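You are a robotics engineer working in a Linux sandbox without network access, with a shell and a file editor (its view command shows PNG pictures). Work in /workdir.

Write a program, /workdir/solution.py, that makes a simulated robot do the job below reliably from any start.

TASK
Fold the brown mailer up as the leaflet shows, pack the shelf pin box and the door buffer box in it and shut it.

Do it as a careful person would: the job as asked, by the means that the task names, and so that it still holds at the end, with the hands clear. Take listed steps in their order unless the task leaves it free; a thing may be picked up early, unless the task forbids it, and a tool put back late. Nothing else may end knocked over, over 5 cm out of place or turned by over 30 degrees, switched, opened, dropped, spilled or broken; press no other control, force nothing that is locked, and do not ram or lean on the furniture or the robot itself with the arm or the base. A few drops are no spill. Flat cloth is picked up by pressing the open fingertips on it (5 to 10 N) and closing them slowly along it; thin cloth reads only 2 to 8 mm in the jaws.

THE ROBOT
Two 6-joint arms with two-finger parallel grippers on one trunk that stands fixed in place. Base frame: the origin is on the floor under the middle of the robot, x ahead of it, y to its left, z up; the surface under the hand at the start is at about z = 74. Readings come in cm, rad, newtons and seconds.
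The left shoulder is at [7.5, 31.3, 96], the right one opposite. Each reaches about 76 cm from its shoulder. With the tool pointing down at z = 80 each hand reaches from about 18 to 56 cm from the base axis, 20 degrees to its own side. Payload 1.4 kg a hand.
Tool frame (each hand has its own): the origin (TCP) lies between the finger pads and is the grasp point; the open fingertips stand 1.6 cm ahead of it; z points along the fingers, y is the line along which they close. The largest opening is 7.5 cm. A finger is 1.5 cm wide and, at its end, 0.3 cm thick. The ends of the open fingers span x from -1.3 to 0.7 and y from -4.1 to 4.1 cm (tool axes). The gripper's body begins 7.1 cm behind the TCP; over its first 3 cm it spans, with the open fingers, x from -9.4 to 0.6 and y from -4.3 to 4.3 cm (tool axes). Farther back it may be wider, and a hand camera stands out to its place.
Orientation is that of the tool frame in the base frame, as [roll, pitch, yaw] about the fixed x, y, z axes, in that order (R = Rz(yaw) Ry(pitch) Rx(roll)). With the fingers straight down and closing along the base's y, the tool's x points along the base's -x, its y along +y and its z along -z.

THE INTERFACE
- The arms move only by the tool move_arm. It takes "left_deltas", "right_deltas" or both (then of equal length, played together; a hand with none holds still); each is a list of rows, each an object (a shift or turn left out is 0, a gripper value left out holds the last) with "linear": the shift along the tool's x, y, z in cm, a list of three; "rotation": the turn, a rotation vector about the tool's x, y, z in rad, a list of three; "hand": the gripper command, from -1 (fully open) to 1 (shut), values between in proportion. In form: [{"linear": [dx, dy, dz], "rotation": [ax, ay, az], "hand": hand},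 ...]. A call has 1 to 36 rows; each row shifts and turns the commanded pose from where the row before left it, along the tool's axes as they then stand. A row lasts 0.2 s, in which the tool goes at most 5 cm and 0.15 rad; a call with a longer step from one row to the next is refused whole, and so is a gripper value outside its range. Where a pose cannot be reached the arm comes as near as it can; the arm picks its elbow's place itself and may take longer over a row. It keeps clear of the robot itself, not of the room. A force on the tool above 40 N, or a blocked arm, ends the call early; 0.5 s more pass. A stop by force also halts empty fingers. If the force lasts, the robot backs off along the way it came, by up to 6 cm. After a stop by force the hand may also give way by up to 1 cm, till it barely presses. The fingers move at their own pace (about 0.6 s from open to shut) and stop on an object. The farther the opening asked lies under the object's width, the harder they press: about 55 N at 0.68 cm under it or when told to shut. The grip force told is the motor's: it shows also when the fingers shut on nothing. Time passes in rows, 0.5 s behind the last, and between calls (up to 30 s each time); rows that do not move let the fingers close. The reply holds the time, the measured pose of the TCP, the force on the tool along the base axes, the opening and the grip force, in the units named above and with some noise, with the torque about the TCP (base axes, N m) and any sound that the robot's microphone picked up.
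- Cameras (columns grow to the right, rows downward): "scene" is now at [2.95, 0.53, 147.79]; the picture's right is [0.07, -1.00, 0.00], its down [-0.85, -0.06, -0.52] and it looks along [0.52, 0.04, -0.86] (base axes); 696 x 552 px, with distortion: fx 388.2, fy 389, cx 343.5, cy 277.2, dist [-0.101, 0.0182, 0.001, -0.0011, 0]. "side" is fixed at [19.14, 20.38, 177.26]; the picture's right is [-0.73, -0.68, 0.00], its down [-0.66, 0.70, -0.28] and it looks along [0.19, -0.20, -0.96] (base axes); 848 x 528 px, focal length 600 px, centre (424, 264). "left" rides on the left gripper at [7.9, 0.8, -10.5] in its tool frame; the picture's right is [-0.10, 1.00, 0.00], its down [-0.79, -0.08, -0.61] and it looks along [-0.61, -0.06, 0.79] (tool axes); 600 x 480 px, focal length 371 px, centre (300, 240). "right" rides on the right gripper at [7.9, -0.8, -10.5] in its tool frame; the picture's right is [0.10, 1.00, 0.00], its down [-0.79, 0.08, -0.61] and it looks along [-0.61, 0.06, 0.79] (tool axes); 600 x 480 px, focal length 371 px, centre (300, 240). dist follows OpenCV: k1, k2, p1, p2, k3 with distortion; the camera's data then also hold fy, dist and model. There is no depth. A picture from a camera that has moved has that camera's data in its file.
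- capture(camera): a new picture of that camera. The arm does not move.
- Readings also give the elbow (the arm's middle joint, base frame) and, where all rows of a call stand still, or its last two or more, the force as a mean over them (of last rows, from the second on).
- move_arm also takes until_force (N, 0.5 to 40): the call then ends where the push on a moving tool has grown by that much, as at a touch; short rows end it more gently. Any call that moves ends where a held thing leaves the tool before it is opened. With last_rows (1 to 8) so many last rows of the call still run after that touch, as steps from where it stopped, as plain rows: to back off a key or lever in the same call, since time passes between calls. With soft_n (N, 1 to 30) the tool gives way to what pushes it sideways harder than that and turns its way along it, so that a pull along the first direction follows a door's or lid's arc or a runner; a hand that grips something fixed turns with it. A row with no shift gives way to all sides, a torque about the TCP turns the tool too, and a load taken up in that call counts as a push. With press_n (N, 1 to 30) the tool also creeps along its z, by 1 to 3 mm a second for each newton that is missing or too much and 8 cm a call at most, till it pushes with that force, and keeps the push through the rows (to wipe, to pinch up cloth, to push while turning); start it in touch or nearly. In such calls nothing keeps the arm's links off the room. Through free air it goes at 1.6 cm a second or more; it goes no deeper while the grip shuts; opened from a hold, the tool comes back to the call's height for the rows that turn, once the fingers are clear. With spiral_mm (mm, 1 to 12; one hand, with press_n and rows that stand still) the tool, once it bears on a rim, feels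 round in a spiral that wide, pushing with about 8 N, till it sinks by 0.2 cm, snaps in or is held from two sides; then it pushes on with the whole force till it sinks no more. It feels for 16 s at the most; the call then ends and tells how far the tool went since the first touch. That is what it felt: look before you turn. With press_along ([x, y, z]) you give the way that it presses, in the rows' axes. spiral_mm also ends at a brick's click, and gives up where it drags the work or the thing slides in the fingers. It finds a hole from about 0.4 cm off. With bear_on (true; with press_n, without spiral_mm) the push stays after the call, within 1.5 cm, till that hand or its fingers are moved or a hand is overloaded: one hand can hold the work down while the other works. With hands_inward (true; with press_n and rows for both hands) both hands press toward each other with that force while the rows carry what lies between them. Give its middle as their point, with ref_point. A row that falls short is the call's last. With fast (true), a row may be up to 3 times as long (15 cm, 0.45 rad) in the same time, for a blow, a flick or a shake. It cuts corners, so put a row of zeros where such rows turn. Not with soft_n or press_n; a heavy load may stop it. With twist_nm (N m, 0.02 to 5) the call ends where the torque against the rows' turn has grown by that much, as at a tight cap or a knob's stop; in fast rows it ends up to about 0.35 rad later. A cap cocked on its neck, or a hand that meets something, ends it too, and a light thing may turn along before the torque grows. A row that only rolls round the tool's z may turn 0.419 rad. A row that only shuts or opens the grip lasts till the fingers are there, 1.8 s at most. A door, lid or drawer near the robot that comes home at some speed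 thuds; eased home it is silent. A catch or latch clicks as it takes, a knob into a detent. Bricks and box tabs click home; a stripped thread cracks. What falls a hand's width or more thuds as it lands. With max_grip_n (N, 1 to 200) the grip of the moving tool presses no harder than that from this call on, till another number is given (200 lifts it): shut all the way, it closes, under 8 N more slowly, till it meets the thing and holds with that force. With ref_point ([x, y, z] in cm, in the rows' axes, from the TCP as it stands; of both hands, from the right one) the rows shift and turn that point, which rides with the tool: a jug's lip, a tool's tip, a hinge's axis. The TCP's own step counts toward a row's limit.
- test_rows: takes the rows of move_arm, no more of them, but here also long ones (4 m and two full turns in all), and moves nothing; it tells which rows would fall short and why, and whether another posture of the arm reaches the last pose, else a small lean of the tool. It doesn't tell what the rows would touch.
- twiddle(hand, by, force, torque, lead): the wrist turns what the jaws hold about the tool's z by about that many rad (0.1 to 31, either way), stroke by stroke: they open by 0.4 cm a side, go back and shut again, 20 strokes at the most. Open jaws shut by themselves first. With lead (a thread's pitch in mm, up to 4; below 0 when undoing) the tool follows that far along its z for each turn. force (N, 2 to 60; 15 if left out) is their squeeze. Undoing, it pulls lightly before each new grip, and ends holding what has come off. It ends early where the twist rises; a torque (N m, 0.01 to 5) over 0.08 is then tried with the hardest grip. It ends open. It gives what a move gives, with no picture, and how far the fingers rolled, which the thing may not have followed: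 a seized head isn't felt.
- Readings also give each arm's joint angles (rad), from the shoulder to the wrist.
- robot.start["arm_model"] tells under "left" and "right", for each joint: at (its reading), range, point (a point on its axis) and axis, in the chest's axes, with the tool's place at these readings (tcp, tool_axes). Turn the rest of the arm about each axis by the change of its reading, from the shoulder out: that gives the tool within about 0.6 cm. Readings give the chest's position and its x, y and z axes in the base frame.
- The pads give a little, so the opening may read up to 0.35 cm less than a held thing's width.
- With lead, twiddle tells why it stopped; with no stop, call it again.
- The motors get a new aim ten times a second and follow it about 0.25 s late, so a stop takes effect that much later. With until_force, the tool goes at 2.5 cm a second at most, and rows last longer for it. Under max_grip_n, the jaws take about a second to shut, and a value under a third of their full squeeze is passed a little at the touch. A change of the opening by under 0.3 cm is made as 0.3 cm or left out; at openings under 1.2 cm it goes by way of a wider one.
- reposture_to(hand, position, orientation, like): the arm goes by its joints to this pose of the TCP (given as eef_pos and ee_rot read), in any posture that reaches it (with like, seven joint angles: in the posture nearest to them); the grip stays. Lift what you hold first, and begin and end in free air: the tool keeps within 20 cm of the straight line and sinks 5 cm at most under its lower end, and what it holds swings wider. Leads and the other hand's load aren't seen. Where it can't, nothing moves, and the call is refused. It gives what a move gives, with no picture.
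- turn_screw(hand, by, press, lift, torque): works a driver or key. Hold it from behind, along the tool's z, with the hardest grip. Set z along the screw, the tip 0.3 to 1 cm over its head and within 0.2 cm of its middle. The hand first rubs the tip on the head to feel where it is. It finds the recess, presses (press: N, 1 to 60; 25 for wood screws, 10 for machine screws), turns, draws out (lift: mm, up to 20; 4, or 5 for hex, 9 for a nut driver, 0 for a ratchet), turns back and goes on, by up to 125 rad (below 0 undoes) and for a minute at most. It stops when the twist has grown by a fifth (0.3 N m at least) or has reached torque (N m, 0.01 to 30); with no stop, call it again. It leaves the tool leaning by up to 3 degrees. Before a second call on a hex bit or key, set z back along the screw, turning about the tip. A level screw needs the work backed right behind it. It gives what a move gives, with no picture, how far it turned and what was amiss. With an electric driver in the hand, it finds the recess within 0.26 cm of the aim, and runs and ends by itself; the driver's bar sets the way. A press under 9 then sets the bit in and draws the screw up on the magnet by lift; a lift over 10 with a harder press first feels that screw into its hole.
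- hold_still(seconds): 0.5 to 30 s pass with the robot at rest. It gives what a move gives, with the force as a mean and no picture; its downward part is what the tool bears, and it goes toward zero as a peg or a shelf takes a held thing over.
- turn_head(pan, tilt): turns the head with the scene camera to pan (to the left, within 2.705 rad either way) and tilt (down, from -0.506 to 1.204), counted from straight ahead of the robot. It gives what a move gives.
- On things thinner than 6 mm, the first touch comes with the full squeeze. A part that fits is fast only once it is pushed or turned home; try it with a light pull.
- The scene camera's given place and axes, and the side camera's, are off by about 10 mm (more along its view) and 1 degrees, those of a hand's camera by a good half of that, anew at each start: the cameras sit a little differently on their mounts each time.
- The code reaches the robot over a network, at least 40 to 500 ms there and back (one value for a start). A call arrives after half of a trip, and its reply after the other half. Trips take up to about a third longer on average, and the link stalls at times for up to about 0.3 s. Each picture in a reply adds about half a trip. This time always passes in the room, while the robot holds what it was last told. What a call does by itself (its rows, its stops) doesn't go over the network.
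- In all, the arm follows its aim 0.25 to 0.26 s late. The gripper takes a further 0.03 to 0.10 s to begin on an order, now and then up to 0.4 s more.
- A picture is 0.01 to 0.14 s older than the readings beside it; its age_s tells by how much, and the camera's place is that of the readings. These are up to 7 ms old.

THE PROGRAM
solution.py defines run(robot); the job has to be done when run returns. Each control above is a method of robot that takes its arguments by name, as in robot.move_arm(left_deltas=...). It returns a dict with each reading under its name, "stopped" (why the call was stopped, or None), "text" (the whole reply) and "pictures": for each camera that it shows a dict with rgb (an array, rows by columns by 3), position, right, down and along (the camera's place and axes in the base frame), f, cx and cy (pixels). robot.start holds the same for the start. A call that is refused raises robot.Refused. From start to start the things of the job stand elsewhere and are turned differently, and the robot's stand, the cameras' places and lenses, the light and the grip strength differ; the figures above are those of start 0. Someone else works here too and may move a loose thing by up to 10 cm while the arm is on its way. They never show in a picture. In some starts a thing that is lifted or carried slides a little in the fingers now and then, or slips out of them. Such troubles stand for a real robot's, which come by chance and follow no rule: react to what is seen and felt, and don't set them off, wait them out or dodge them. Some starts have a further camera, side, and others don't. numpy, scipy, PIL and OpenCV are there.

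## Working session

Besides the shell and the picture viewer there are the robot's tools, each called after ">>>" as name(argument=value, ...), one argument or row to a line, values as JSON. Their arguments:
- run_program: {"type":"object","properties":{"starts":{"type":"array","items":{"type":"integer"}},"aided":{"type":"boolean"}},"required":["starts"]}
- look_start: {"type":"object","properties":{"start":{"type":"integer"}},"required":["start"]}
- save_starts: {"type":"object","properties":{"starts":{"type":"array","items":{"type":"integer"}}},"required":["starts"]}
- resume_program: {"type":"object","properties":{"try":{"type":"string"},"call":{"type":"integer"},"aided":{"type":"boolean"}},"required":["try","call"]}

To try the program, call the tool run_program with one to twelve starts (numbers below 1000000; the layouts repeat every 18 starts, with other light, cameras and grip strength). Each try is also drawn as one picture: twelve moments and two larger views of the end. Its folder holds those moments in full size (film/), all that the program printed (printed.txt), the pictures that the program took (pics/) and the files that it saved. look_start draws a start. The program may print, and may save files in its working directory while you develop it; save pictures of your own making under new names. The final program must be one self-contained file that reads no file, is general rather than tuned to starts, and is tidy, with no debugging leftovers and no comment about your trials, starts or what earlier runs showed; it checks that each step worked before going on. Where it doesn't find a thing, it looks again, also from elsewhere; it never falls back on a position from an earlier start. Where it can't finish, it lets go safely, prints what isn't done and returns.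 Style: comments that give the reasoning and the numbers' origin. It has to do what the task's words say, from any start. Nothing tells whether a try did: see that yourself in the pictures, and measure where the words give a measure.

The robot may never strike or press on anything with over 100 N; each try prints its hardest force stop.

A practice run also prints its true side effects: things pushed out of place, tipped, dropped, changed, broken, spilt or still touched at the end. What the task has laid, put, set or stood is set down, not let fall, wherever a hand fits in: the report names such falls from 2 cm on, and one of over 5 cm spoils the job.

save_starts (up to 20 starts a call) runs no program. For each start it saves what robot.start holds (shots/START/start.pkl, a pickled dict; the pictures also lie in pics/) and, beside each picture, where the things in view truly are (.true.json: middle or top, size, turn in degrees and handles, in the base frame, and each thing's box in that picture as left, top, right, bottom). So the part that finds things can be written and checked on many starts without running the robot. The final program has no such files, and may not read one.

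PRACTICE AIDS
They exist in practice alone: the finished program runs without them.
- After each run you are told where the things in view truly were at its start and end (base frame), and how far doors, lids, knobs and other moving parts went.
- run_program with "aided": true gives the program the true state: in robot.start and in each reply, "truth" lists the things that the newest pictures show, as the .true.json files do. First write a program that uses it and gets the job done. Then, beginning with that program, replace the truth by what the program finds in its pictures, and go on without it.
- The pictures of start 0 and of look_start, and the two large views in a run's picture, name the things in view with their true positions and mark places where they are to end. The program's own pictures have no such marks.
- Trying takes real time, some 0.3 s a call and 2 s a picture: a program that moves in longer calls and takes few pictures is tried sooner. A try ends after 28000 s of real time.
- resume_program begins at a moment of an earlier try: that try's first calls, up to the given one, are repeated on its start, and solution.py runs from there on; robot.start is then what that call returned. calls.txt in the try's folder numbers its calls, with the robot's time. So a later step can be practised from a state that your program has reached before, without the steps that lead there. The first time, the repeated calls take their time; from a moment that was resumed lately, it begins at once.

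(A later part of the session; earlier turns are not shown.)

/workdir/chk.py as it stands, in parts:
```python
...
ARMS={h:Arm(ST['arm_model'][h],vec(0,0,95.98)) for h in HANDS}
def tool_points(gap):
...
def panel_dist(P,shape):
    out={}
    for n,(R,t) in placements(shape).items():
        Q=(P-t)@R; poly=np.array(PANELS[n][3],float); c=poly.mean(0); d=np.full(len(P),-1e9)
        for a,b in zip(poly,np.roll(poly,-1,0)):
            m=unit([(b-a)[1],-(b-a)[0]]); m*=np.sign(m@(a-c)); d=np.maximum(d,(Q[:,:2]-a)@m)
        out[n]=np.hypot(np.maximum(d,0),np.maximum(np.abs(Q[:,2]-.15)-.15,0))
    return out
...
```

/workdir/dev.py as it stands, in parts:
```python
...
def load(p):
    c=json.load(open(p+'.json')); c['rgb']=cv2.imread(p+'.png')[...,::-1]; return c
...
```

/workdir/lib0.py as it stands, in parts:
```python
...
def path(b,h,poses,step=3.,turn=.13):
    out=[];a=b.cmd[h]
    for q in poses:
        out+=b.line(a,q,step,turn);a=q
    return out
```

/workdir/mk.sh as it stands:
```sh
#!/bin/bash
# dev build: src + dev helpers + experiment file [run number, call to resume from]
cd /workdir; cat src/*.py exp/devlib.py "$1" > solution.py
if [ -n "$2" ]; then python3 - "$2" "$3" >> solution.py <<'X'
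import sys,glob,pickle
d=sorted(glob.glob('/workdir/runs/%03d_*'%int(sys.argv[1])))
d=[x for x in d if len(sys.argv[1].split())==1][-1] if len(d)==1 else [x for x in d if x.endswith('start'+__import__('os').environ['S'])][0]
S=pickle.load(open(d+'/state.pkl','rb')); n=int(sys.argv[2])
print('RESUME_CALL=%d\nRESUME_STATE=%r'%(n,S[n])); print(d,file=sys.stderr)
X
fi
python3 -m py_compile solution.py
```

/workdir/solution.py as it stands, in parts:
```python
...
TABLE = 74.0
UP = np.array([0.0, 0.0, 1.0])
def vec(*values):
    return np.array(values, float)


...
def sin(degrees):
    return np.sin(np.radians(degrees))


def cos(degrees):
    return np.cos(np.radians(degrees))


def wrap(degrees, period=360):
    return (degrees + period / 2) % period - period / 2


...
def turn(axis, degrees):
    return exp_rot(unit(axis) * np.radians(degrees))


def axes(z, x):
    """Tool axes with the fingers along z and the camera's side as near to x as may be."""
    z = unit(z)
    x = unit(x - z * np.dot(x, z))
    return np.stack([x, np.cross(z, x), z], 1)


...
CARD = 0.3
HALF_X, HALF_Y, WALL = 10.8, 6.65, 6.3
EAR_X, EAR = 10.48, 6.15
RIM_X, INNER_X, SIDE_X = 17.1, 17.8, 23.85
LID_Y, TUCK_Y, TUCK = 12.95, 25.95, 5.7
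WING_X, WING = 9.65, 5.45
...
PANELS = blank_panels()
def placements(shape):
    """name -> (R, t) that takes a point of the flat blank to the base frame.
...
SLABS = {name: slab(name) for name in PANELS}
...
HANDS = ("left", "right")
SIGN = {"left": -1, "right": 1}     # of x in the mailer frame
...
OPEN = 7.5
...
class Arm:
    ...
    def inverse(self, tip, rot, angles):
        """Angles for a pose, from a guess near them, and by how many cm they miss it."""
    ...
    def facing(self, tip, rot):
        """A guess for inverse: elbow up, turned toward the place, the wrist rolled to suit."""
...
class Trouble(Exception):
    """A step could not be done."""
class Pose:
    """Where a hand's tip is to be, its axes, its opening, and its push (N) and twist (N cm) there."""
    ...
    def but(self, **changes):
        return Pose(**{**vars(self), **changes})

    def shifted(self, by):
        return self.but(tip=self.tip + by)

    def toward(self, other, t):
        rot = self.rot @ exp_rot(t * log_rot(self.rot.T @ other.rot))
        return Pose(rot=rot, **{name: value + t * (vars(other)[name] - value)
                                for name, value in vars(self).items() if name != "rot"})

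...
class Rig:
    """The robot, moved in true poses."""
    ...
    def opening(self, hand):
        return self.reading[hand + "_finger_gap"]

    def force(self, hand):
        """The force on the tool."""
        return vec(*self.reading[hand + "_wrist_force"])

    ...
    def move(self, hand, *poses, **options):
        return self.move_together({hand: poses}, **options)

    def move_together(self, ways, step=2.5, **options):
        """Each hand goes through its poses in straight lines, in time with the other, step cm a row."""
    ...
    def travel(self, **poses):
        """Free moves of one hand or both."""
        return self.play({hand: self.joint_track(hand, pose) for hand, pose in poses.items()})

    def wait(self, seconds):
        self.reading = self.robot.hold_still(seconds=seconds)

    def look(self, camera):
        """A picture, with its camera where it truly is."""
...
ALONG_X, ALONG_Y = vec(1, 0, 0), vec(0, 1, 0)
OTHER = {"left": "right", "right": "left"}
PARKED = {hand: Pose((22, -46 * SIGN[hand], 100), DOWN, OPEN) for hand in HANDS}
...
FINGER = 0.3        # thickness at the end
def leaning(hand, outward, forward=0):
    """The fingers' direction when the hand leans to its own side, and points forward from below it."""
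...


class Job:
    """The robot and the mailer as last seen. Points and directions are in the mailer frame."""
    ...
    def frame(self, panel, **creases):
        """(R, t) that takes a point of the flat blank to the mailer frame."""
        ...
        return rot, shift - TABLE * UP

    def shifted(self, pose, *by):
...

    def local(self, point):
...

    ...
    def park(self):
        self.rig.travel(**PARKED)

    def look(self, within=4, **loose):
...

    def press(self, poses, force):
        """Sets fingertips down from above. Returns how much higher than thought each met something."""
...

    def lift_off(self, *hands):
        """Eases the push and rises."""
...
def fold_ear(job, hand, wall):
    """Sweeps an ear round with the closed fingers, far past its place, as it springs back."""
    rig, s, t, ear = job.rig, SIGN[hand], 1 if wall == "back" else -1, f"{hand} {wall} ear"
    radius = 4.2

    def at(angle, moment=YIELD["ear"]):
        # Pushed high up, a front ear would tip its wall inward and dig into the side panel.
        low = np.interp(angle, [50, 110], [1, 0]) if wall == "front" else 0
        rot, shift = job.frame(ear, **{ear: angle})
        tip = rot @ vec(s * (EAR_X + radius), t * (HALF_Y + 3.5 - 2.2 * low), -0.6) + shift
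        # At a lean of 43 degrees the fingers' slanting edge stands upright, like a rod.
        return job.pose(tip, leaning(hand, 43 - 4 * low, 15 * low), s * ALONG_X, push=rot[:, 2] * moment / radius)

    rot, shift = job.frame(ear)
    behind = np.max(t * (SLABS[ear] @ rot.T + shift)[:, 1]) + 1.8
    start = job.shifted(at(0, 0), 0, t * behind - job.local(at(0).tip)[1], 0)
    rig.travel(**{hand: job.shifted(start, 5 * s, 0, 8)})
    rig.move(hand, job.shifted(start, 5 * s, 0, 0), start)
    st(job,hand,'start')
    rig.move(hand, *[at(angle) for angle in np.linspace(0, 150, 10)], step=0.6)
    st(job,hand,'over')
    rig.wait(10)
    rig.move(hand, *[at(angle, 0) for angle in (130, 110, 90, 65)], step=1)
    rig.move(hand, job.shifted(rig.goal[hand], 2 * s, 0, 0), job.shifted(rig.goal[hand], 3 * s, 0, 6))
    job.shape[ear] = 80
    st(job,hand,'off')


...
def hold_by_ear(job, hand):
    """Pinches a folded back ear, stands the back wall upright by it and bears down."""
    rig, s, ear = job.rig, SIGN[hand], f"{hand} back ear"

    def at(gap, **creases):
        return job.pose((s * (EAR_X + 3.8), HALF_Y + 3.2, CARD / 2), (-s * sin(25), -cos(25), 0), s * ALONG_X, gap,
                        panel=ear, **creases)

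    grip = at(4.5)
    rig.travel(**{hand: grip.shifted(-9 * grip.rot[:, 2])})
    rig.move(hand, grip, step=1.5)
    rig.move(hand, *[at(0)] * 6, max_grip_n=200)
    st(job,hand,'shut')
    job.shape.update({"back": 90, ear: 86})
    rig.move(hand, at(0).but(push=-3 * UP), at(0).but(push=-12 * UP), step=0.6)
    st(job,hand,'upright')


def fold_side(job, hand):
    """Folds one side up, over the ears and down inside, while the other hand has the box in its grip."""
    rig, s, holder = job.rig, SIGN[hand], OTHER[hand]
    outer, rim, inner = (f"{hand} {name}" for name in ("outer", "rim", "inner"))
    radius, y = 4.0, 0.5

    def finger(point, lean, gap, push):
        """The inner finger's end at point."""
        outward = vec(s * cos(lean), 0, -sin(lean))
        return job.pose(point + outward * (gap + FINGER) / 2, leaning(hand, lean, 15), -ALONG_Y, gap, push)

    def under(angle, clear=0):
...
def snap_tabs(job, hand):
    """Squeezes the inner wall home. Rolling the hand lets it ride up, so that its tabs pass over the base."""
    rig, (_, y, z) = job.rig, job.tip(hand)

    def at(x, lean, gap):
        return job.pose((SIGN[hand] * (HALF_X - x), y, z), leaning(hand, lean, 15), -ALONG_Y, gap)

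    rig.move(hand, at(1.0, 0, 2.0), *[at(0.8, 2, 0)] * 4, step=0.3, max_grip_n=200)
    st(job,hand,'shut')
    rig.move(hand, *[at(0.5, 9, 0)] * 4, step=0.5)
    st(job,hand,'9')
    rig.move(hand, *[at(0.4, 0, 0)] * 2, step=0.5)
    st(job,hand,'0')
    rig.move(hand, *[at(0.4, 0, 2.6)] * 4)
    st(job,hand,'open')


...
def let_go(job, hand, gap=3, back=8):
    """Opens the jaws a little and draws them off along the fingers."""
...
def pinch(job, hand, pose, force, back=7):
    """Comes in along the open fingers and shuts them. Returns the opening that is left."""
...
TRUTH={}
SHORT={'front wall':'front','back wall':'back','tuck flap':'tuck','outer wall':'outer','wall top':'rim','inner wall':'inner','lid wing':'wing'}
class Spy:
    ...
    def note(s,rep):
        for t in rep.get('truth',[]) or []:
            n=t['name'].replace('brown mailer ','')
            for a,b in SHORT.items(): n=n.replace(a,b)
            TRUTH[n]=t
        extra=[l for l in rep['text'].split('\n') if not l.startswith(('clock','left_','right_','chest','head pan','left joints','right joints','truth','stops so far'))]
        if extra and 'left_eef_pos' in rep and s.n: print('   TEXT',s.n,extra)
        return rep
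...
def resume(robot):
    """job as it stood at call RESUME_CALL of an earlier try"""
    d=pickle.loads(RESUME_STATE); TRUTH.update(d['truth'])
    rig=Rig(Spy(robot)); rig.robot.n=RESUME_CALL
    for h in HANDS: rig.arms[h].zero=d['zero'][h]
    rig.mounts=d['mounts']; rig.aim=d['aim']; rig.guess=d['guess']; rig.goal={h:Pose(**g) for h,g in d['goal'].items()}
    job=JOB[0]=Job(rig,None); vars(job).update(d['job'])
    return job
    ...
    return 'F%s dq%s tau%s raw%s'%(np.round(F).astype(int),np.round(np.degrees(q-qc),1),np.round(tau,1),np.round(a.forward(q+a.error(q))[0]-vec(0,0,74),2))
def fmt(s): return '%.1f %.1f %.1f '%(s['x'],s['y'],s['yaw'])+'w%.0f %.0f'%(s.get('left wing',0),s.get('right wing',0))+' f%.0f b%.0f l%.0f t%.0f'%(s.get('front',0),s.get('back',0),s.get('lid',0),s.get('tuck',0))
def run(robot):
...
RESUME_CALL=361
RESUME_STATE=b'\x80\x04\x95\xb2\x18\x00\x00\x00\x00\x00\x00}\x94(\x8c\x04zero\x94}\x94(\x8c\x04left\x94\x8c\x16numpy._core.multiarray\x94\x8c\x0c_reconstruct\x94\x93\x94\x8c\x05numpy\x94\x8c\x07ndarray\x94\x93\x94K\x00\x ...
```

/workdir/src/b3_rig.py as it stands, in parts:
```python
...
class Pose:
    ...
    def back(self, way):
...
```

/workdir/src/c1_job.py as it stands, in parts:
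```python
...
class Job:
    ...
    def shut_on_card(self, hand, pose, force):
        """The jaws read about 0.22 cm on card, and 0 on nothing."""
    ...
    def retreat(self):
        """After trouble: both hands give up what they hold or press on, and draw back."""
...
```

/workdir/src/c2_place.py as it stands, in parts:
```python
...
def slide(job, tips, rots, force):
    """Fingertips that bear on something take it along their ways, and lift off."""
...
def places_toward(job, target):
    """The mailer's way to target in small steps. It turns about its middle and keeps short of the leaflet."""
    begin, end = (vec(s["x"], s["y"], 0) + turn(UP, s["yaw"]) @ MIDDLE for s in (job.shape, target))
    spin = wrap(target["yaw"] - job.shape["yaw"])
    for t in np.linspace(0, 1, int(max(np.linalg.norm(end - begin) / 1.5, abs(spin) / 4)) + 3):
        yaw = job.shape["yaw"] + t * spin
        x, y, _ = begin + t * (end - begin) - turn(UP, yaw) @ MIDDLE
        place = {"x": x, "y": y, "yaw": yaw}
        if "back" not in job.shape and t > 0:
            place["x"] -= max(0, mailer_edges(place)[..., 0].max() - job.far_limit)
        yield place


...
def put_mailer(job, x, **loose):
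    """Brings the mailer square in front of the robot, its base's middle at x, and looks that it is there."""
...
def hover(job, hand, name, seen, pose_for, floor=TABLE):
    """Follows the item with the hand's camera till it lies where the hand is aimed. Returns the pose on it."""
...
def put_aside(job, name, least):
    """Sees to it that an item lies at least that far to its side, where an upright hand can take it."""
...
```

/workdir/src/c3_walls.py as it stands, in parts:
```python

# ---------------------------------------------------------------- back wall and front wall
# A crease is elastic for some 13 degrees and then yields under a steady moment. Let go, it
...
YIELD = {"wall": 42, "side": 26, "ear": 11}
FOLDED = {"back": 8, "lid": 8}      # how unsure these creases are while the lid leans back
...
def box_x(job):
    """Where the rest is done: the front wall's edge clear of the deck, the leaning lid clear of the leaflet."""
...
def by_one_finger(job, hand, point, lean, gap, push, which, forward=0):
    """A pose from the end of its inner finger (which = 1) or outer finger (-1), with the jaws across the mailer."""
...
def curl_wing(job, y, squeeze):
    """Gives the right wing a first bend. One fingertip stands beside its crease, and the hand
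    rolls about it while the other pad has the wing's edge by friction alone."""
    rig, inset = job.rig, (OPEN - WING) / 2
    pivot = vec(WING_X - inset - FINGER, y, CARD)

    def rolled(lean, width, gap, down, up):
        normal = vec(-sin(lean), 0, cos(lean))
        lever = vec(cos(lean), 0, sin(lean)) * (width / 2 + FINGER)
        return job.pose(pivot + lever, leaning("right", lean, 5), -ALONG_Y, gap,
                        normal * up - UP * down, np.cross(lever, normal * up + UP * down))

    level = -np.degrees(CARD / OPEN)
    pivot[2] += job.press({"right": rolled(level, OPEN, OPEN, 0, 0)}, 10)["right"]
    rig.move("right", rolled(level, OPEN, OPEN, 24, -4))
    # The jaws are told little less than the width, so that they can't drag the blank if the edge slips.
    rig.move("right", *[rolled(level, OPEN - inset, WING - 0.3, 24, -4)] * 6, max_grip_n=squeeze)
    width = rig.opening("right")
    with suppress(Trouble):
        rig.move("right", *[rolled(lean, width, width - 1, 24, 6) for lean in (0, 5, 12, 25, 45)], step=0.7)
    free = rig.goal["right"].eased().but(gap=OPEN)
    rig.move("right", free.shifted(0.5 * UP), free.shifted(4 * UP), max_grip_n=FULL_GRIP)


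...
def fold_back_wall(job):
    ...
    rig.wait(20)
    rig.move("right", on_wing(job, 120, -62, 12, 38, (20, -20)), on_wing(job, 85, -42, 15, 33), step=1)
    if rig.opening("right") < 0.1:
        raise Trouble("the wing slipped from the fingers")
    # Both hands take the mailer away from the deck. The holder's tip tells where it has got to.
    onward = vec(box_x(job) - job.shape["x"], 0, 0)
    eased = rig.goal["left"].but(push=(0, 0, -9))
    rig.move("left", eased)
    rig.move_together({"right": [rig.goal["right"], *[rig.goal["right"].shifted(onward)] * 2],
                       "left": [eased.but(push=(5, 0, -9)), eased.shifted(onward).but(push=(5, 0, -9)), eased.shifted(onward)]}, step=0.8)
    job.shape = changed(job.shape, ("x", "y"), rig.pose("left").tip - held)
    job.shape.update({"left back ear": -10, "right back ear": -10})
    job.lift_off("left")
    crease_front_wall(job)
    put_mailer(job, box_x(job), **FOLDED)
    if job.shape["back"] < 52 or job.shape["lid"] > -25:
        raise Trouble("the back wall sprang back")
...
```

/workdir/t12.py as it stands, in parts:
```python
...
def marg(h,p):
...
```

```bash
cd /workdir && sed -i 's/job.pose(pivot + lever, leaning("right", lean, 5)/job.pose(pivot + lever, leaning("right", -lean, 5)/' src/c3_walls.py && cat > src/c4_sides.py <<'X'


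# ---------------------------------------------------------------- ears and sides

def sweep_ear(job, hand, wall):
    """Sweeps an ear round with the closed fingers."""
    rig, s, t, ear = job.rig, SIGN[hand], 1 if wall == "back" else -1, f"{hand} {wall} ear"
    radius = 4.2

    def at(angle, moment=YIELD["ear"]):
        # Pushed high up, a front ear would tip its wall inward and dig into the side panel.
        low = np.interp(angle, [50, 110], [1, 0]) if wall == "front" else 0
        rot, shift = job.frame(ear, **{ear: angle})
        tip = rot @ vec(s * (EAR_X + radius), t * (HALF_Y + 3.5 - 2.2 * low), -0.6) + shift
        # At a lean of 43 degrees the fingers' slanting edge stands upright, like a rod.
        return job.pose(tip, leaning(hand, 43 - 4 * low, 15 * low), s * ALONG_X, push=rot[:, 2] * moment / radius)

    rot, shift = job.frame(ear, **{ear: min(job.shape[ear], 0)})
    behind = np.max(t * (SLABS[ear] @ rot.T + shift)[:, 1]) + 1.8
    start = job.shifted(at(0, 0), 0, t * behind - job.local(at(0).tip)[1], 0)
    rig.travel(**{hand: job.shifted(start, 5 * s, 0, 8)})
    rig.move(hand, job.shifted(start, 5 * s, 0, 0), start)
    rig.move(hand, *[at(angle) for angle in np.linspace(0, 150, 10)], step=0.6)
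    rig.wait(10)
    rig.move(hand, *[at(angle, 0) for angle in (130, 110, 90, 65)], step=1)
    rig.move(hand, job.shifted(rig.goal[hand], 2 * s, 0, 0), job.shifted(rig.goal[hand], 3 * s, 0, 6))
    job.shape[ear] = 83


def fold_ears(job):
    for hand in HANDS[::-1]:
        holder = OTHER[hand]
        job.look(**FOLDED)
        job.press({holder: job.pose((SIGN[holder] * 3, -2.5, CARD), leaning(holder, 12, 8), -ALONG_Y)}, 22)
        for wall in ("back", "front"):
            if job.shape[f"{hand} {wall} ear"] < 70:
                sweep_ear(job, hand, wall)
        job.lift_off(holder)


def hold_by_ear(job, hand):
    """Pinches a folded back ear, stands the back wall upright by it and bears down."""
    s, ear = SIGN[hand], f"{hand} back ear"

    def at(gap):
        return job.pose((s * (EAR_X + 3.8), HALF_Y + 3.2, CARD / 2), (-s * sin(25), -cos(25), 0), s * ALONG_X, gap, panel=ear)

    job.pinch(hand, at(4.5), FULL_GRIP, 9)
    job.shape.update({"back": 90, ear: 86})
    job.rig.move(hand, at(0).but(push=-3 * UP), at(0).but(push=-12 * UP), step=0.6)


def astride_side(job, hand, gap, lean=0, inward=0.4):
    return job.pose((SIGN[hand] * (HALF_X - inward), 0.5, 3.6), leaning(hand, lean, 15), -ALONG_Y, gap)


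def hold_by_side(job, hand):
    """Grips a finished side and bears down."""
    job.shut_on_card(hand, astride_side(job, hand, 0), 25)
    job.rig.move(hand, job.rig.goal[hand].but(push=-12 * UP))


def fold_side(job, hand):
    """Folds one side up, over the ears and down inside, while the other hand has the box in its grip."""
    rig, s, holder = job.rig, SIGN[hand], OTHER[hand]
    outer, rim, inner = (f"{hand} {name}" for name in ("outer", "rim", "inner"))
    radius, y = 4.0, 0.5

    def under(angle, clear=0):
        lean, gap = np.interp(angle, [15, 75], [45, 0]), np.interp(angle, [45, 75], [0, 5.5])
        along, normal = vec(s * cos(angle), 0, sin(angle)), vec(-s * sin(angle), 0, cos(angle))
        edge = vec(s * (HALF_X + clear), y, CARD / 2) + (SIDE_X - HALF_X) * along
        point = edge + 2.6 * leaning(hand, lean) + 0.6 * vec(s * cos(lean), 0, -sin(lean))
        push = (normal - along * cos(angle)) * (clear == 0) * YIELD["side"] / (SIDE_X - HALF_X)
        return by_one_finger(job, hand, point, lean, gap, push, 1, 15)

    def over(bend):
        creases = {outer: 90, rim: min(0.6 * bend, 90), inner: bend - min(0.6 * bend, 90)}
        rot, shift = job.frame(inner, **creases)
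        point = rot @ vec(s * (INNER_X + radius), y, -FINGER / 2) + shift
        gap = np.clip(HALF_X - s * point[0] + np.interp(bend, [95, 115], [1.2, 0]), 0.8, 5.5)
        push = rot[:, 2] * YIELD["side"] / radius
        if bend > 90:       # from here on the jaws do the sideways part
            push = vec(-s, 0, push[2] * (bend < 140))
        return by_one_finger(job, hand, point, 0, gap if bend > 60 else 5.5, push, 1, 15)

    # The holder tips the box, so that the panel's edge leaves the table.
    held, (rot, shift) = rig.goal[holder], placements(job.shape)["base"]
    pivot, tilt = rot @ vec(-s * HALF_X, 0, 0) + shift, turn(rot[:, 1], -s * 8)
    tipped = Pose(pivot + tilt @ (held.tip - pivot), tilt @ held.rot, held.gap, -4 * UP, -s * 30 * rot[:, 1])
    rig.move(holder, tipped, step=0.6)
    rig.travel(**{hand: under(13, 4).shifted(7 * UP)})
    rig.move(hand, under(13, 4), under(13, 0.5), step=1.2)
    rig.move_together({holder: [held], hand: [under(20)]}, step=0.5)
    rig.move(hand, *[under(angle) for angle in (30, 45, 60, 75, 90)], step=0.8)
    rig.move(hand, *[over(bend) for bend in (20, 40, 60, 75, 90, 105, 120, 135, 150)], step=0.5, max_grip_n=FULL_GRIP)
    job.shape.update({outer: 90, rim: 80, inner: 100})
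    snap_tabs(job, hand)


def snap_tabs(job, hand):
    """Squeezes the inner wall home. Rolling the hand lets it ride up, so that its two tabs pass over the base."""
    rig, clicks = job.rig, job.rig.clicks

    def at(*args):
        return astride_side(job, hand, *args)

    rig.move(hand, at(2.0, 0, 1.0), *[at(0, 2, 0.8)] * 4, step=0.3, max_grip_n=FULL_GRIP)
    if rig.opening(hand) < 0.6:
        raise Trouble(f"the {hand} side is not between the fingers")
    rig.move(hand, *[at(0, 9, 0.5)] * 4, at(0), at(0), step=0.5)
    rig.move(hand, *[at(2.6)] * 4)
    for lean in (6, 9, 4, 12):
        if rig.clicks >= clicks + 2:
            break
        rig.move(hand, at(2.6, lean))
        rig.move(hand, *[at(0, lean)] * 6, max_grip_n=25)
        rig.move(hand, *[at(0, a) for a in (0, 0, -6, -6, 0)], step=0.5)
        rig.move(hand, *[at(2.6)] * 4, max_grip_n=FULL_GRIP)
    if rig.clicks == clicks:
        raise Trouble(f"the {hand} side's tabs didn't click home")


def fold_sides(job):
    job.look(**FOLDED)
    hold_by_ear(job, "left")
    fold_side(job, "right")
    hold_by_side(job, "right")
    job.let_go("left")
    fold_side(job, "left")
    for hand in HANDS:
        job.let_go(hand)
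    job.shape.update(front=89, back=88, **{name: 90 for name in PANELS if "ear" in name})
    put_mailer(job, box_x(job), lid=8)
X
cat > src/c5_pack.py <<'X'


# ---------------------------------------------------------------- packing

ITEM_GRIP = 12      # N; the boxes are light cartons
SLOT = 4.3          # x of an item's middle: side by side, clear of each other and of the lid's wings


def lies_inside(job, seen):
    x, y, _ = job.local(seen.top)
    return abs(x) < HALF_X and abs(y) < HALF_Y


def pack(job, name):
    rig, hand = job.rig, job.hand_for[name]
    s, (length, width, height) = SIGN[hand], ITEMS[name][0]
    low = 0.5       # of the fingertips over what the item lies on

    def grasp(seen):
        """Across the width, with the camera as near to the hand's own side as the item's yaw lets it be."""
        home = 180 + 45 * s
        return Pose(seen.top - (height - low) * UP, axes(-UP, turn(UP, home + wrap(seen.yaw - home, 180))[:, 0]), OPEN)

    seen = find_item(job.look(lid=8), name, TABLE + CARD)
    if not (seen and lies_inside(job, seen)):
        pose = hover(job, hand, name, put_aside(job, name, 22), grasp)
        rig.move(hand, pose.shifted(2.5 * UP))
        rig.move(hand, pose, step=0.8)
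        rig.move(hand, *[pose.but(gap=0)] * 7, max_grip_n=ITEM_GRIP)
        if abs(rig.opening(hand) - width) > 0.6:
            raise Trouble(f"the fingers don't hold the {name} across its width")
        # With the camera outward, the broad side of the fingers has the box's length for room.
        inside = job.pose((s * SLOT, 0, CARD + low), -UP, s * ALONG_X)
        beside, over = job.shifted(inside, 16 * s, 0, 4), (WALL + 1.6) * UP
        try:
            rig.move(hand, pose.but(gap=0).shifted(3 * UP), beside, job.shifted(inside, 13 * s, 0, 0).shifted(over), inside.shifted(over))
            rig.move(hand, inside.shifted(UP), step=1.5)
        except Trouble:
            if rig.opening(hand) > width - 0.6:
                set_down(job, hand, low)
            raise
        rig.move(hand, inside, inside.shifted(-0.1 * UP), step=0.3)
        job.let_go(hand, width + 1.2, 11)
        seen = find_item(job.look(lid=8), name, TABLE + CARD)
    if not (seen and lies_inside(job, seen)):
        raise Trouble(f"the {name} is not in the mailer")


def set_down(job, hand, low):
    """Lowers what the hand holds till it rests on something."""
    pose = job.rig.goal[hand].but(gap=0)
    with suppress(Trouble):
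        job.rig.move(hand, pose.shifted((TABLE + low - pose.tip[2]) * UP), step=0.5, until_force=12)
X
cat > src/c6_lid.py <<'X'


# ---------------------------------------------------------------- the lid

def hold_by_front(job, hand):
    s = SIGN[hand]
    grip = job.pose((s * 5.5, -HALF_Y, 4.0), leaning(hand, 38), s * ALONG_X, 4)
    job.rig.travel(**{hand: grip.back(7).shifted(12 * UP)})
    job.pinch(hand, grip, FULL_GRIP)
    job.rig.move(hand, grip.but(gap=0, push=-12 * UP))


def crease_wing(job, hand):
    """Twists a wing up, then squeezes it flat on the lid, so that it stays at about a right angle."""
    rig, s, wing = job.rig, SIGN[hand], f"{hand} wing"

    def fingers(lid):
        slant = np.interp(lid, [-45, -10, 20], [12, 27, 38])
        return -s * cos(slant), -sin(slant), 0

    def at(lid, angle, gap=0):
        return job.pose((s * 13.3, 21.3, CARD / 2), fingers(lid), -ALONG_Y, gap, panel=wing, lid=lid, **{wing: angle})

    def astride(x, front, rear):
        return job.pose((s * (WING_X + x), 21.0, (front + rear) / 2), fingers(0), -ALONG_Y, front - rear, panel="lid", lid=0)

    lid, angle = job.shape["lid"], job.shape.get(wing, 0)
    job.pinch(hand, at(lid, angle, 5.5).but(rot=at(lid, max(angle, 30)).rot), 25, 5)
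    # A lid that still leans back has to be bent past upright, to stand upright afterward.
    farthest = 24 if lid < -15 else 10
    rig.move(hand, *[at(*a) for a in (((lid + farthest) / 2, 30), (farthest, 35), (10, 60), (0, 90), (-8, 112), (0, 85), (0, 60))], step=1)
    job.let_go(hand, 3.5)
    job.shape.update({"lid": 0, wing: 55})
    rig.move(hand, astride(8, 2.4, -3.6))
    rig.move(hand, astride(4, 2.4, -3.6), astride(-0.7, 2.6, -3.0), step=0.7)
    rig.move(hand, astride(-1.5, 2.6, -0.2), astride(-3, 2.2, -0.2), step=0.5)
    job.shut_on_card(hand, astride(-3, 0.4, 0.4), 30)
    rig.wait(1)
    rig.move(hand, astride(-3, 2.4, -0.6), astride(0, 3, -1), astride(7, 3, -1), max_grip_n=FULL_GRIP)
    job.shape[wing] = 92


def crease_tuck(job):
    """Bends the tuck only as far as it must go to get in, as its spring is what keeps the lid shut."""
    rig = job.rig

    def at(lid, tuck, gap=0):
        return job.pose((4, 29.3, CARD / 2), (-sin(25), -cos(25), 0), ALONG_X, gap, panel="tuck", lid=lid, tuck=tuck)

    job.pinch("right", at(job.shape["lid"], 0, 6).but(rot=at(15, 0).rot), 30, 5)
    rig.move("right", *[at(*a) for a in ((12, 0), (5, 30), (-25, 75), (-50, 115), (-20, 85), (8, 56))], step=1)
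    job.let_go("left")
    # The lid is left leaning a little forward, ready to be pressed down.
    rig.move("right", at(25, 45), at(5, 56), step=1)
    job.let_go("right", 3.5, 5)
    job.shape.update(lid=5, tuck=56)


def crease_flaps(job):
    job.look(lid=8)
    hold_by_front(job, "right")
    crease_wing(job, "left")
    job.rig.travel(left=PARKED["left"])
    hold_by_front(job, "left")
    job.let_go("right")
    crease_wing(job, "right")
    crease_tuck(job)


def lower_lid(job):
    """Bears down on the corner between lid and tuck. Pushed from behind, the light box would slide."""
    rig, half = job.rig, 1.7

    def at(lid):
        rot, shift = job.frame("lid", lid=lid, back=90)
        corner = rot @ vec(0, TUCK_Y, 0) + shift
        # One finger rests on the tuck at first, the other on the lid later on.
        forward = np.interp(lid, [0, 50], [18, 0])
        slope = min(64 + lid - 90 - forward, 90 - lid + forward)
        return job.pose(corner - half * np.tan(np.radians(slope)) * UP, leaning("right", 20, forward), ALONG_X, 2 * half)

    first = job.shape["lid"]
    rig.travel(right=at(first).shifted(4 * UP))
    rig.move("right", at(first), step=0.6)
    rig.move("right", *[at(lid) for lid in (10, 20, 30, 40, 50, 60, 70, 78, 85) if lid > first], step=0.5)
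    rig.wait(20)
    rig.move("right", *[at(lid) for lid in (78, 70, 60, 50)], at(50).shifted(4 * UP), step=0.7)
    job.shape["lid"] = 50


def tuck_in(job):
    """One hand backs the box. Of the other, one finger bears on the lid and one bends the tuck inside the front wall."""
    rig = job.rig

    def at(lid, tuck, depth, push=0):
        rot, shift = job.frame("lid", lid=lid)
        rear = rot @ vec(0, TUCK_Y - 3, 0) + shift
        rot, shift = job.frame("tuck", lid=lid, tuck=tuck)
        front = rot @ vec(0, TUCK_Y + depth, 0) + shift
        _, span, rise = rear - front
        forward = max(np.degrees(np.arctan2(rise, span)), 0)
        middle = (front + rear) / 2 + UP * max(-rise, 0) / 2
        return job.pose(middle, leaning("right", 28, forward), ALONG_X, np.hypot(span, rise), vec(0, push, -push / 3))

    stop = job.pose((0, HALF_Y + 0.5, 4.5), leaning("left", 30), -ALONG_X)
    rig.travel(right=at(40, 57, 3.5).shifted(3 * UP))
    rig.move("right", at(40, 57, 3.5), at(59, 62, 3.7), step=0.6)
    rig.travel(left=job.shifted(stop, -3, 1.2, 10))
    rig.move("left", job.shifted(stop, 0, 1.2, 0), stop, step=1.2)
    way = [at(*a) for a in ((59, 80, 3.8, 2.5), (59, 97, 3.8, 4.5), (59, 112, 3.8, 6.5), (66, 110, 3.4, 5.5), (74, 105, 2.6, 3.5))]
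    rig.move_together({"right": way, "left": [stop.but(push=-pose.push * [1, 1, 0]) for pose in way]}, step=0.4)
    rig.move_together({"right": [at(75, 70, 2.6), at(76, 20, 2.6)], "left": [stop, job.shifted(stop, 0, 1, 0)]}, step=0.7)
    rig.move("right", at(90, 0, 2.6), at(90, 0, 2.6).but(push=-10 * UP), step=0.4)
    job.lift_off(*HANDS)
    job.shape.update(lid=90, tuck=90)


def shut_lid(job):
    if job.shape["lid"] < 40:
        job.look(lid=8)
        lower_lid(job)
    job.look()
    tuck_in(job)
    job.look()
X
cat > src/d_run.py <<'X'


# ---------------------------------------------------------------- the job

STEPS = [
    ("find the blank", survey),
    ("move the two small boxes out of the way", make_room),
    ("fold up the back wall", fold_back_wall),
    ("fold up the front wall", fold_front_wall),
    ("fold in the ears", fold_ears),
    ("fold the sides over and click them home", fold_sides),
    *[(f"pack the {name}", lambda job, name=name: pack(job, name)) for name in ITEMS],
    ("fold in the lid's wings and tuck", crease_flaps),
    ("shut the lid", shut_lid),
]


def work(job, steps, tries=4):
    """Does the steps in order, each again if it ran into trouble. Returns those that are left undone."""
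    for number, (what, step) in enumerate(steps):
        for _ in range(tries):
            try:
                step(job)
                break
            except (Trouble, job.rig.robot.Refused) as trouble:
                print(f"Trouble while trying to {what}: {trouble}")
                job.retreat()
        else:
            return [what for what, _ in steps[number:]]
    return []


def run(robot):
    undone = work(Job(Rig(robot)), STEPS)
    print("Not done: " + "; ".join(undone) if undone else "The mailer is folded, packed and shut.")
X
cat > exp/devlib.py <<'X'

# ---- development only
import pickle, builtins, sys
np.set_printoptions(precision=2, suppress=True, linewidth=170)
LOG=open('log.txt','w',buffering=1)
def print(*a,**k):
    builtins.print(*a,**k,file=LOG)
    if str(a[0]).startswith(('Trouble','Not done','The mailer')): builtins.print(*a)
TRUTH={}
SHORT={'front wall':'front','back wall':'back','tuck flap':'tuck','outer wall':'outer','wall top':'rim','inner wall':'inner','lid wing':'wing'}
class Spy:
    def __init__(s,r): s.r=r; s.start=r.start; s.n=0; s.Refused=r.Refused; s.note(r.start)
    def note(s,rep):
        for t in rep.get('truth',[]) or []:
            n=t['name'].replace('brown mailer ','')
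            for a,b in SHORT.items(): n=n.replace(a,b)
            TRUTH[n]=t
        extra=[l for l in rep['text'].split('\n') if not l.startswith(('clock','left_','right_','chest','head pan','left joints','right joints','truth','stops so far'))]
        if extra and 'left_eef_pos' in rep and s.n: print('   TEXT',s.n,' '.join(extra)[:170])
        return rep
    def __getattr__(s,k):
        def f(**kw):
            s.n+=1; return s.note(getattr(s.r,k)(**kw))
        return f
def tshape():
    m=TRUTH['brown mailer']
    return dict(x=m['centre'][0],y=m['centre'][1],yaw=m['yaw'],**{k:v['now'] for k,v in TRUTH.items() if 'now' in v})
def fmt(s):
    g=lambda k:'%.0f'%s.get(k,0); o='%.1f %.1f %.0f'%(s['x'],s['y'],s['yaw'])
    for k in ('front','back','lid','tuck'):
        if abs(s.get(k,0))>1.5: o+=' '+k[0]+g(k)
    for tag,ks in (('E',[f'{h} {w} ear' for h in HANDS for w in('front','back')]),('L',['left outer','left rim','left inner']),('R',['right outer','right rim','right inner']),('W',['left wing','right wing'])):
        if max(abs(s.get(k,0)) for k in ks)>1.5: o+=' '+tag+','.join(map(g,ks))
    return o
def tr():
    if 'brown mailer' not in TRUTH: return ''
    m=TRUTH['brown mailer']
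    return 'T '+fmt(tshape())+(' tilt%s'%m['tilt'] if m.get('tilt',0)>1 else '')
def tit(): return ' '.join('%s%s%.0f'%(n[0],TRUTH[n]['centre'],TRUTH[n]['yaw']) for n in ITEMS if n in TRUTH)
JOB=[None]; STATES={}; LOOKS=[]
def keep(rig):
    job=JOB[0]
    STATES[rig.robot.n]=pickle.dumps(dict(zero={h:rig.arms[h].zero for h in HANDS},mounts=rig.mounts,aim=rig.aim,guess=rig.guess,
        goal={h:vars(g) for h,g in rig.goal.items()},job={k:v for k,v in vars(job).items() if k!='rig'},truth=TRUTH))
def save():
    pickle.dump(STATES,open('state.pkl','wb')); pickle.dump(LOOKS,open('looks.pkl','wb'))
def caller():
    f=sys._getframe(2); ch=[]
    while f and f.f_code.co_name not in('work','run'):
        if f.f_code.co_name not in('move','move_together','travel','<lambda>'): ch.append(f.f_code.co_name)
        f=f.f_back
    return '<'.join(ch[:2])
def hand_line(job,h):
    rig=job.rig
    if 'yaw' not in job.shape: return h[0]
    R=placements(job.shape)['base'][0]; f=lambda v,d=1:','.join('%.*f'%(d,x) for x in v)
    return '%s %s e%s F%s g%.2f'%(h[0],f(job.tip(h)),f(R.T@(rig.pose(h).tip-rig.goal[h].tip)),f(R.T@rig.force(h),0),rig.opening(h))
def st(job,h,tag=''): keep(job.rig); print('#%d'%job.rig.robot.n,tag,hand_line(job,h),tr())
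_play,_wait,_look,_jlook=Rig.play,Rig.wait,Rig.look,Job.look
def _kept(rig,tracks,**k):
    who=caller()
    try: _play(rig,tracks,**k)
    finally:
        keep(rig); it=any(w in who for w in ('item','pack','hover'))
        print('#%d'%rig.robot.n,who,' '.join(hand_line(JOB[0],h) for h in tracks),'|',tit() if it else tr())
def _waited(rig,s): _wait(rig,s); keep(rig); print('#%d'%rig.robot.n,'wait',s,'|',tr())
def _looked(rig,camera):
    v=_look(rig,camera); LOOKS.append(dict(n=rig.robot.n,camera=camera,who=caller(),png=cv2.imencode('.jpg',v.rgb.astype(np.uint8),[1,97])[1],hidden=np.packbits(v.hidden>0),
        view={k:x for k,x in vars(v).items() if k not in('rgb','warmth','hidden')},shape=dict(JOB[0].shape),truth=dict(TRUTH))); return v
def _jlooked(job,*a,**k):
    v=_jlook(job,*a,**k); print('  LOOK',fmt(job.shape),'|',tr()); return v
Rig.play,Rig.wait,Rig.look,Job.look=_kept,_waited,_looked,_jlooked
_fi=find_item
def find_item(*a):
    r=_fi(*a); print('  ITEM',a[1][:5],r and (np.round(r.top,1).tolist(),round(r.yaw),r.whole),'|',tit()); return r
def marked(what,step):
    def f(job):
        job.rig.wait(.5); print('STEP',what,'#%d'%job.rig.robot.n,'t%.0f'%job.rig.reading['clock'],tr(),tit())
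        try: step(job)
        finally: save()
    return what,f
def begin(robot):
    JOB[0]=Job(Rig(Spy(robot))); return JOB[0]
def resume(robot):
    """job as it stood at call RESUME_CALL of an earlier try"""
    if 'RESUME_STATE' not in globals(): return begin(robot)
    d=pickle.loads(RESUME_STATE); TRUTH.update(d['truth'])
    rig=Rig(Spy(robot)); rig.robot.n=RESUME_CALL
    for h in HANDS: rig.arms[h].zero=d['zero'][h]
    rig.mounts=d['mounts']; rig.aim=d['aim']; rig.guess=d['guess']; rig.goal={h:Pose(**g) for h,g in d['goal'].items()}
    job=JOB[0]=Job(rig); vars(job).update(d['job'])
    return job
def steps(job,a=0,b=99,tries=1):
    left=work(job,[marked(*s) for s in STEPS[a:b]],tries)
    job.rig.wait(.5); print('END',left,'#%d'%job.rig.robot.n,'t%.0f'%job.rig.reading['clock'],tr(),tit()); save()
X
cat > dry.py <<'X'
"""dry run of solution.py: no physics, reports IK margins and clearances per call. args: layout [v]"""
import pickle,sys,os,json,glob,numpy as np
src=open('/workdir/solution.py').read(); os.makedirs('/tmp/dry',exist_ok=True); os.chdir('/tmp/dry')
sys.path.insert(0,'/workdir'); import chk
VERB='v' in sys.argv; LAY=[int(a) for a in sys.argv[1:] if a.isdigit()] or [4]
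if 'all' in sys.argv: LAY=range(18)
LEAF=[69,66,61.5,79.5,66,77,71,65,76.5,64.5,70.5,71,68.5,61.5,80,70,75,73.5]
SEEN=set()
for lay in LAY:
    G={}; exec(compile(src,'solution.py','exec'),G)
    ST=chk.ST; Rig,Job,Pose,HANDS=G['Rig'],G['Job'],G['Pose'],G['HANDS']
    T={t['name']:t for f in glob.glob(f'/workdir/shots/{lay}/pics/*.true.json') for t in json.load(open(f))['things']}
    class Fake:
        start=ST; Refused=KeyError
        def __getattr__(s,k): return lambda **kw: {**ST,'truth':[],'stopped':None}
    cache={}
    def pts(p):
        g=round(p.gap*2)/2
        if g not in cache: cache[g]=chk.tool_points(g)
        P,L=cache[g]; return P@p.rot.T+p.tip,L
    N=[0]; IT={n:G['Sighting'](np.r_[T[n]['centre'][:2],75.9],T[n]['yaw'],True) for n in G['ITEMS']}; GAP=[.22]
    def play(rig,tracks,**kw):
        rows={h:rig.rows(h,p) for h,p in tracks.items()}; n=max(map(len,rows.values())); N[0]+=n+3
        worst={}
        def note(k,v,w=''):
            if k not in worst or v<worst[k][0]: worst[k]=(v,w)
        f=sys._getframe(1); ch=[]; loc={}
        while f and f.f_code.co_name!='work' and f.f_code.co_name!='<module>':
            if f.f_code.co_name not in('move','move_together','travel','f','<lambda>'): ch.append('%s:%d'%(f.f_code.co_name,f.f_lineno)); loc[f.f_code.co_name]=f.f_locals
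            f=f.f_back
        for i in list(range(0,n,3))+[n-1]:
            now={h:(rows[h][min(i,len(rows[h])-1)][3] if h in rows else rig.goal[h]) for h in HANDS}; W={h:pts(now[h]) for h in HANDS}
            for h in rows:
                q=rows[h][min(i,len(rows[h])-1)][2]; a=rig.arms[h]; m=np.degrees(np.minimum(q-a.limits[0],a.limits[1]-q)); note('marg',m.min(),h[0]+'j%d'%(m.argmin()+1))
                P,L=W[h]; far=(L!='tip')&(L!='finger'); note('tab',P[far,2].min()-74,h[0]+L[far][P[far,2].argmin()])
                note('plat',np.linalg.norm(np.maximum(np.c_[P[:,0]-16.5,np.abs(P[:,1])-42,P[:,2]-89.5],0),axis=1).min(),h[0])
                near=np.abs(P[:,1])<28
                if near.any(): note('leaf',(LEAF[lay]+(P[near,2]-74)*.75-P[near,0]).min()*.8,h[0])
                job=G['JOB'][0]
                if job is not None and job.shape:
                    D=chk.panel_dist(P[far],job.shape); d,nm,l=min((d.min(),k,L[far][d.argmin()]) for k,d in D.items()); note('card',d,h[0]+l+'/'+nm)
                    F=L=='finger'; D=chk.panel_dist(P[F],job.shape); d,nm=min((d.min(),k) for k,d in D.items() if 'ear' not in k); note('fing',d,h[0]+'/'+nm)
            note('hands',np.linalg.norm(W['left'][0][::2,None]-W['right'][0][None,::2],axis=2).min())
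        for h,r in rows.items(): _,rig.aim[h],rig.guess[h],rig.goal[h]=r[-1]
        if 'drag_item' in loc and 'slide' in loc: IT[loc['drag_item']['name']].top[:2]=rig.goal[h].tip[:2]
        if 'pack' in loc and 'inside' in loc['pack']: IT[loc['pack']['name']].top[:2]=rig.goal[h].tip[:2] if 'let_go' in loc else IT[loc['pack']['name']].top[:2]
        GAP[0]=loc['pack']['width'] if 'pack' in loc else 6.4 if 'curl_wing' in loc else .9 if 'snap_tabs' in loc else .22
        if 'snap_tabs' in loc and 'lean' in loc['snap_tabs']: rig.clicks+=1
        lim=dict(marg=6,tab=1.5,plat=1.5,card=1,fing=.3,hands=3,leaf=2); bad=[f'{k} {v:.1f} {w}' for k,(v,w) in worst.items() if v<lim[k] or VERB]
        key=(tuple(ch[:3]),tuple(b.split()[0] for b in bad))
        if bad and (VERB or key not in SEEN): SEEN.add(key); print(lay,'<'.join(ch[:3]),' | '.join(bad))
    def survey(job):
        m=T['brown mailer']; job.park(); shape=dict(x=m['centre'][0],y=m['centre'][1],yaw=m['yaw']); rot,shift=G['placements'](shape)['base']; job.shape=shape
        for h in HANDS:
            for p in G['viewing_poses'](job.rig,h,shift+4*rot[:,1]): job.rig.travel(**{h:p})
            job.park()
        job.far_limit=max(LEAF[lay]-1.5,G['mailer_edges'](shape)[...,0].max())
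    G['STEPS'][0]=('find',survey)
    Rig.play=play; Rig.pose=lambda s,h:s.goal[h]; Rig.look=lambda s,c:None; Rig.opening=lambda s,h:max(getattr(s,'goal',{}).get(h,Pose((0,0,0),0)).gap,GAP[0])
    Job.look=lambda s,*a,**k:s.park(); G['st']=G['keep']=G['save']=lambda *a,**k:None; G['find_item']=lambda v,n,*a:IT[n]
    G['print']=lambda *a:print(lay,*a) if str(a[0]).startswith(('Trouble','Not')) else None
    if 'dry_hook' in G: G['dry_hook']()
    G['run'](Fake()); print(lay,'dry ok, about %d s'%(N[0]*.2))
X
echo 'def run(robot): steps(resume(robot))' > exp/all.py; ./mk.sh exp/all.py && time python3 dry.py 4
```

```text
4 park:742<survey:53 marg 3.3 lj4
4 park:742<survey:56 marg 4.3 lj4
4 park:742<sight_item:902<put_aside:961 marg 4.3 lj4
4 press:762<curl_wing:1017<take_wing:1059 marg 5.5 rj4
4 fold_back_wall:1076 fing 0.0 r/right wing
4 Trouble while trying to fold up the back wall: the right hand can't reach [ 47.6 -14.3  86.2]
4 retreat:797 marg 4.3 lj4
4 dry ok, about 148 s
real	0m2.699s
user	0m2.543s
sys	0m0.273s
```

```bash
cd /workdir && cat > t16.py <<'X'
from t12 import *
a=ARMS['right']
def path(cx,cy,yaw,W):
    S=dict(x=cx,y=cy,yaw=yaw); q=None; o=[]; last=None
    for tb,tl,w,be in W:
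        p=P(S,'right wing',(12.9,20.5,.15),(-cos(be),-sin(be),0),(0,-1,0),back=tb,lid=tl,**{'right wing':w})[0]
        if q is None: q=a.facing(p.tip,p.rot); last=p
        for t in np.linspace(0,1,8):
            pp=last.toward(p,t); q,miss=a.inverse(pp.tip,pp.rot,q)
        last=p; o.append(('X' if miss>.2 else '')+str(np.round(np.degrees(q[2:])).astype(int)).replace('  ',' '))
    print(cx,cy,yaw,' '.join(o))
W=((0,0,35,0),(15,5,40,5),(45,6,40,15),(82,6,30,22),(50,3,35,25),(48,-10,35,25),(52,-28,35,25),(75,-38,25,28),(100,-48,15,33),(135,-70,10,42),(144,-77,10,44),(85,-42,15,33))
print(np.degrees(a.limits))
for cx in (27,29,30.3,32): path(cx,0,-90,W)
X
python3 t16.py; grep -n "1076\|can't" /dev/null; sed -n 1074,1082p solution.py | cut -c1-140
```

```text
[[-148.  -88.    2.  -88.    2. -118.]
 [ 173.  118.  175.   88.  178.  118.]]
27 0 -90 [79 35 35 6] [99 20 42 3] [127  1 47 -6] [162 -29 47 -22] [115 21 45 -18] [ 94 42 43 -19] [ 73 63 41 -20] [ 88 57 36 -34] [102 54 34 -51] [117 45 41 -57] [121 42 44 -56] [ 84 69 34 -53]
29 0 -90 [70 40 35 6] [92 24 42 2] [122  3 47 -7] [158 -29 46 -23] [109 24 45 -19] [ 87 46 42 -20] [ 63 68 41 -21] [ 81 61 36 -35] [ 95 57 34 -52] [112 48 41 -58] [116 44 43 -57] [ 76 73 34 -53]
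30.3 0 -90 [64 44 35 6] [87 26 42 2] [118  4 47 -7] [155 -29 45 -23] [106 25 45 -19] [ 82 48 42 -20] [ 55 72 41 -21] [ 75 63 36 -35] [ 91 59 35 -52] [108 49 41 -59] [112 46 43 -58] [ 70 76 34 -54]
32 0 -90 [54 49 35 5] [81 29 42 2] [114  6 46 -7] [151 -29 44 -24] [100 27 45 -20] [ 75 51 42 -21] [ 43 78 41 -21] [ 68 67 36 -35] [ 85 62 35 -52] [103 52 41 -59] [107 48 43 -59] [ 61 80 34 -54]
    if job.shape.get("lid", 0) > -20:
        job.shape.update({"back": 30, "lid": 0, "right wing": 15})
        rig.move("right", *[on_wing(job, *a) for a in (
            (15, 5, 40, 5, (40, 20)), (45, 6, 40, 15, (42, 20)), (82, 6, 30, 22, (42, 20)), (50, 3, 35, 25, (5, 0)))], step=1)
        # Lid and wall now stand in one line, and only a twist of the hand can break that backward.
        rig.move("right", *[on_wing(job, *a) for a in (
            (48, -10, 35, 25, (0, -35)), (52, -28, 35, 25, (5, -40)), (75, -38, 25, 28, (30, -40)))], step=1, max_grip_n=FULL_GRIP)
    job.shape.update(back=65, lid=-40)
    rig.move("right", on_wing(job, 100, -48, 15, 33, (42, -40)), on_wing(job, 135, -70, 10, 42, (45, -40)),
```

```bash
cd /workdir && cat > t17.py <<'X'
from t12 import *
for w in (15,30,40):
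  for be in (20,28,35):
        S=dict(x=41,y=0,yaw=-90); p,_=P(S,'right wing',(12.9,20.5,.15),(-cos(be),-sin(be),0),(0,-1,0),back=88,lid=-42,**{'right wing':w}); R,t=placements(S)['base']; c=R@vec(0,-HALF_Y,0)+t; o=[]
        for a in (0,20,42):
            T=turn(R[:,0],a); o.append(marg('right',Pose(c+T@(p.tip-c),T@p.rot)))
        o.append(marg('right',p.shifted(R@vec(4,-2.5,2)))); o.append(marg('right',p.back(5)))
        p,_=P(S,'right wing',(12.9,20.5,.15),(-cos(be),-sin(be),0),(0,-1,0),back=66,lid=-42,**{'right wing':w}); o.append(marg('right',p));o.append(marg('right',p.back(5)))
        print('B',w,be,' | '.join(o))
X
python3 t17.py
```

```text
B 15 20 j4:14 t10 p29 | j5:24 t14 p24 | j5:25 t16 p17 | j4: 5 t12 p26 | X4: 0 t12 p29 | X4: 0 t9 p33 | X4: 0 t10 p35
B 15 28 X4: 0 t11 p30 | j5:30 t16 p25 | j5:33 t18 p17 | X4: 0 t13 p27 | X4: 0 t14 p31 | X4: 0 t9 p35 | X4: 0 t11 p37
B 15 35 X4: 0 t13 p31 | j4:24 t17 p25 | j5:40 t20 p18 | X4: 0 t15 p29 | X4: 0 t16 p32 | X4: 0 t9 p37 | X4: 0 t11 p39
B 30 20 j5:35 t13 p26 | j5:37 t16 p20 | j3:32 t16 p13 | j5:34 t15 p23 | j4:31 t16 p25 | X4: 0 t11 p32 | X4: 0 t14 p33
B 30 28 j4:24 t14 p27 | j5:41 t17 p21 | j3:41 t18 p13 | j4:20 t16 p25 | j4:10 t18 p27 | X4: 0 t12 p34 | X4: 0 t15 p35
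B 30 35 j4: 0 t16 p28 | j4:44 t19 p22 | j3:48 t20 p14 | j4: 5 t18 p26 | X4: 0 t19 p29 | X4: 0 t12 p35 | X4: 0 t15 p37
B 40 20 j5:44 t15 p24 | j5:48 t17 p18 | j3:27 t17 p10 | j5:43 t17 p22 | j5:43 t18 p24 | X4: 0 t13 p31 | X4: 0 t17 p32
B 40 28 j4:34 t16 p26 | j5:51 t19 p19 | j3:35 t18 p11 | j4:31 t18 p23 | j4:24 t20 p26 | X4: 0 t14 p33 | X4: 0 t17 p34
B 40 35 j4:17 t17 p27 | j4:51 t20 p20 | j3:43 t20 p12 | j4:17 t19 p25 | j4: 3 t21 p28 | X4: 0 t14 p34 | X4: 0 t17 p37
```

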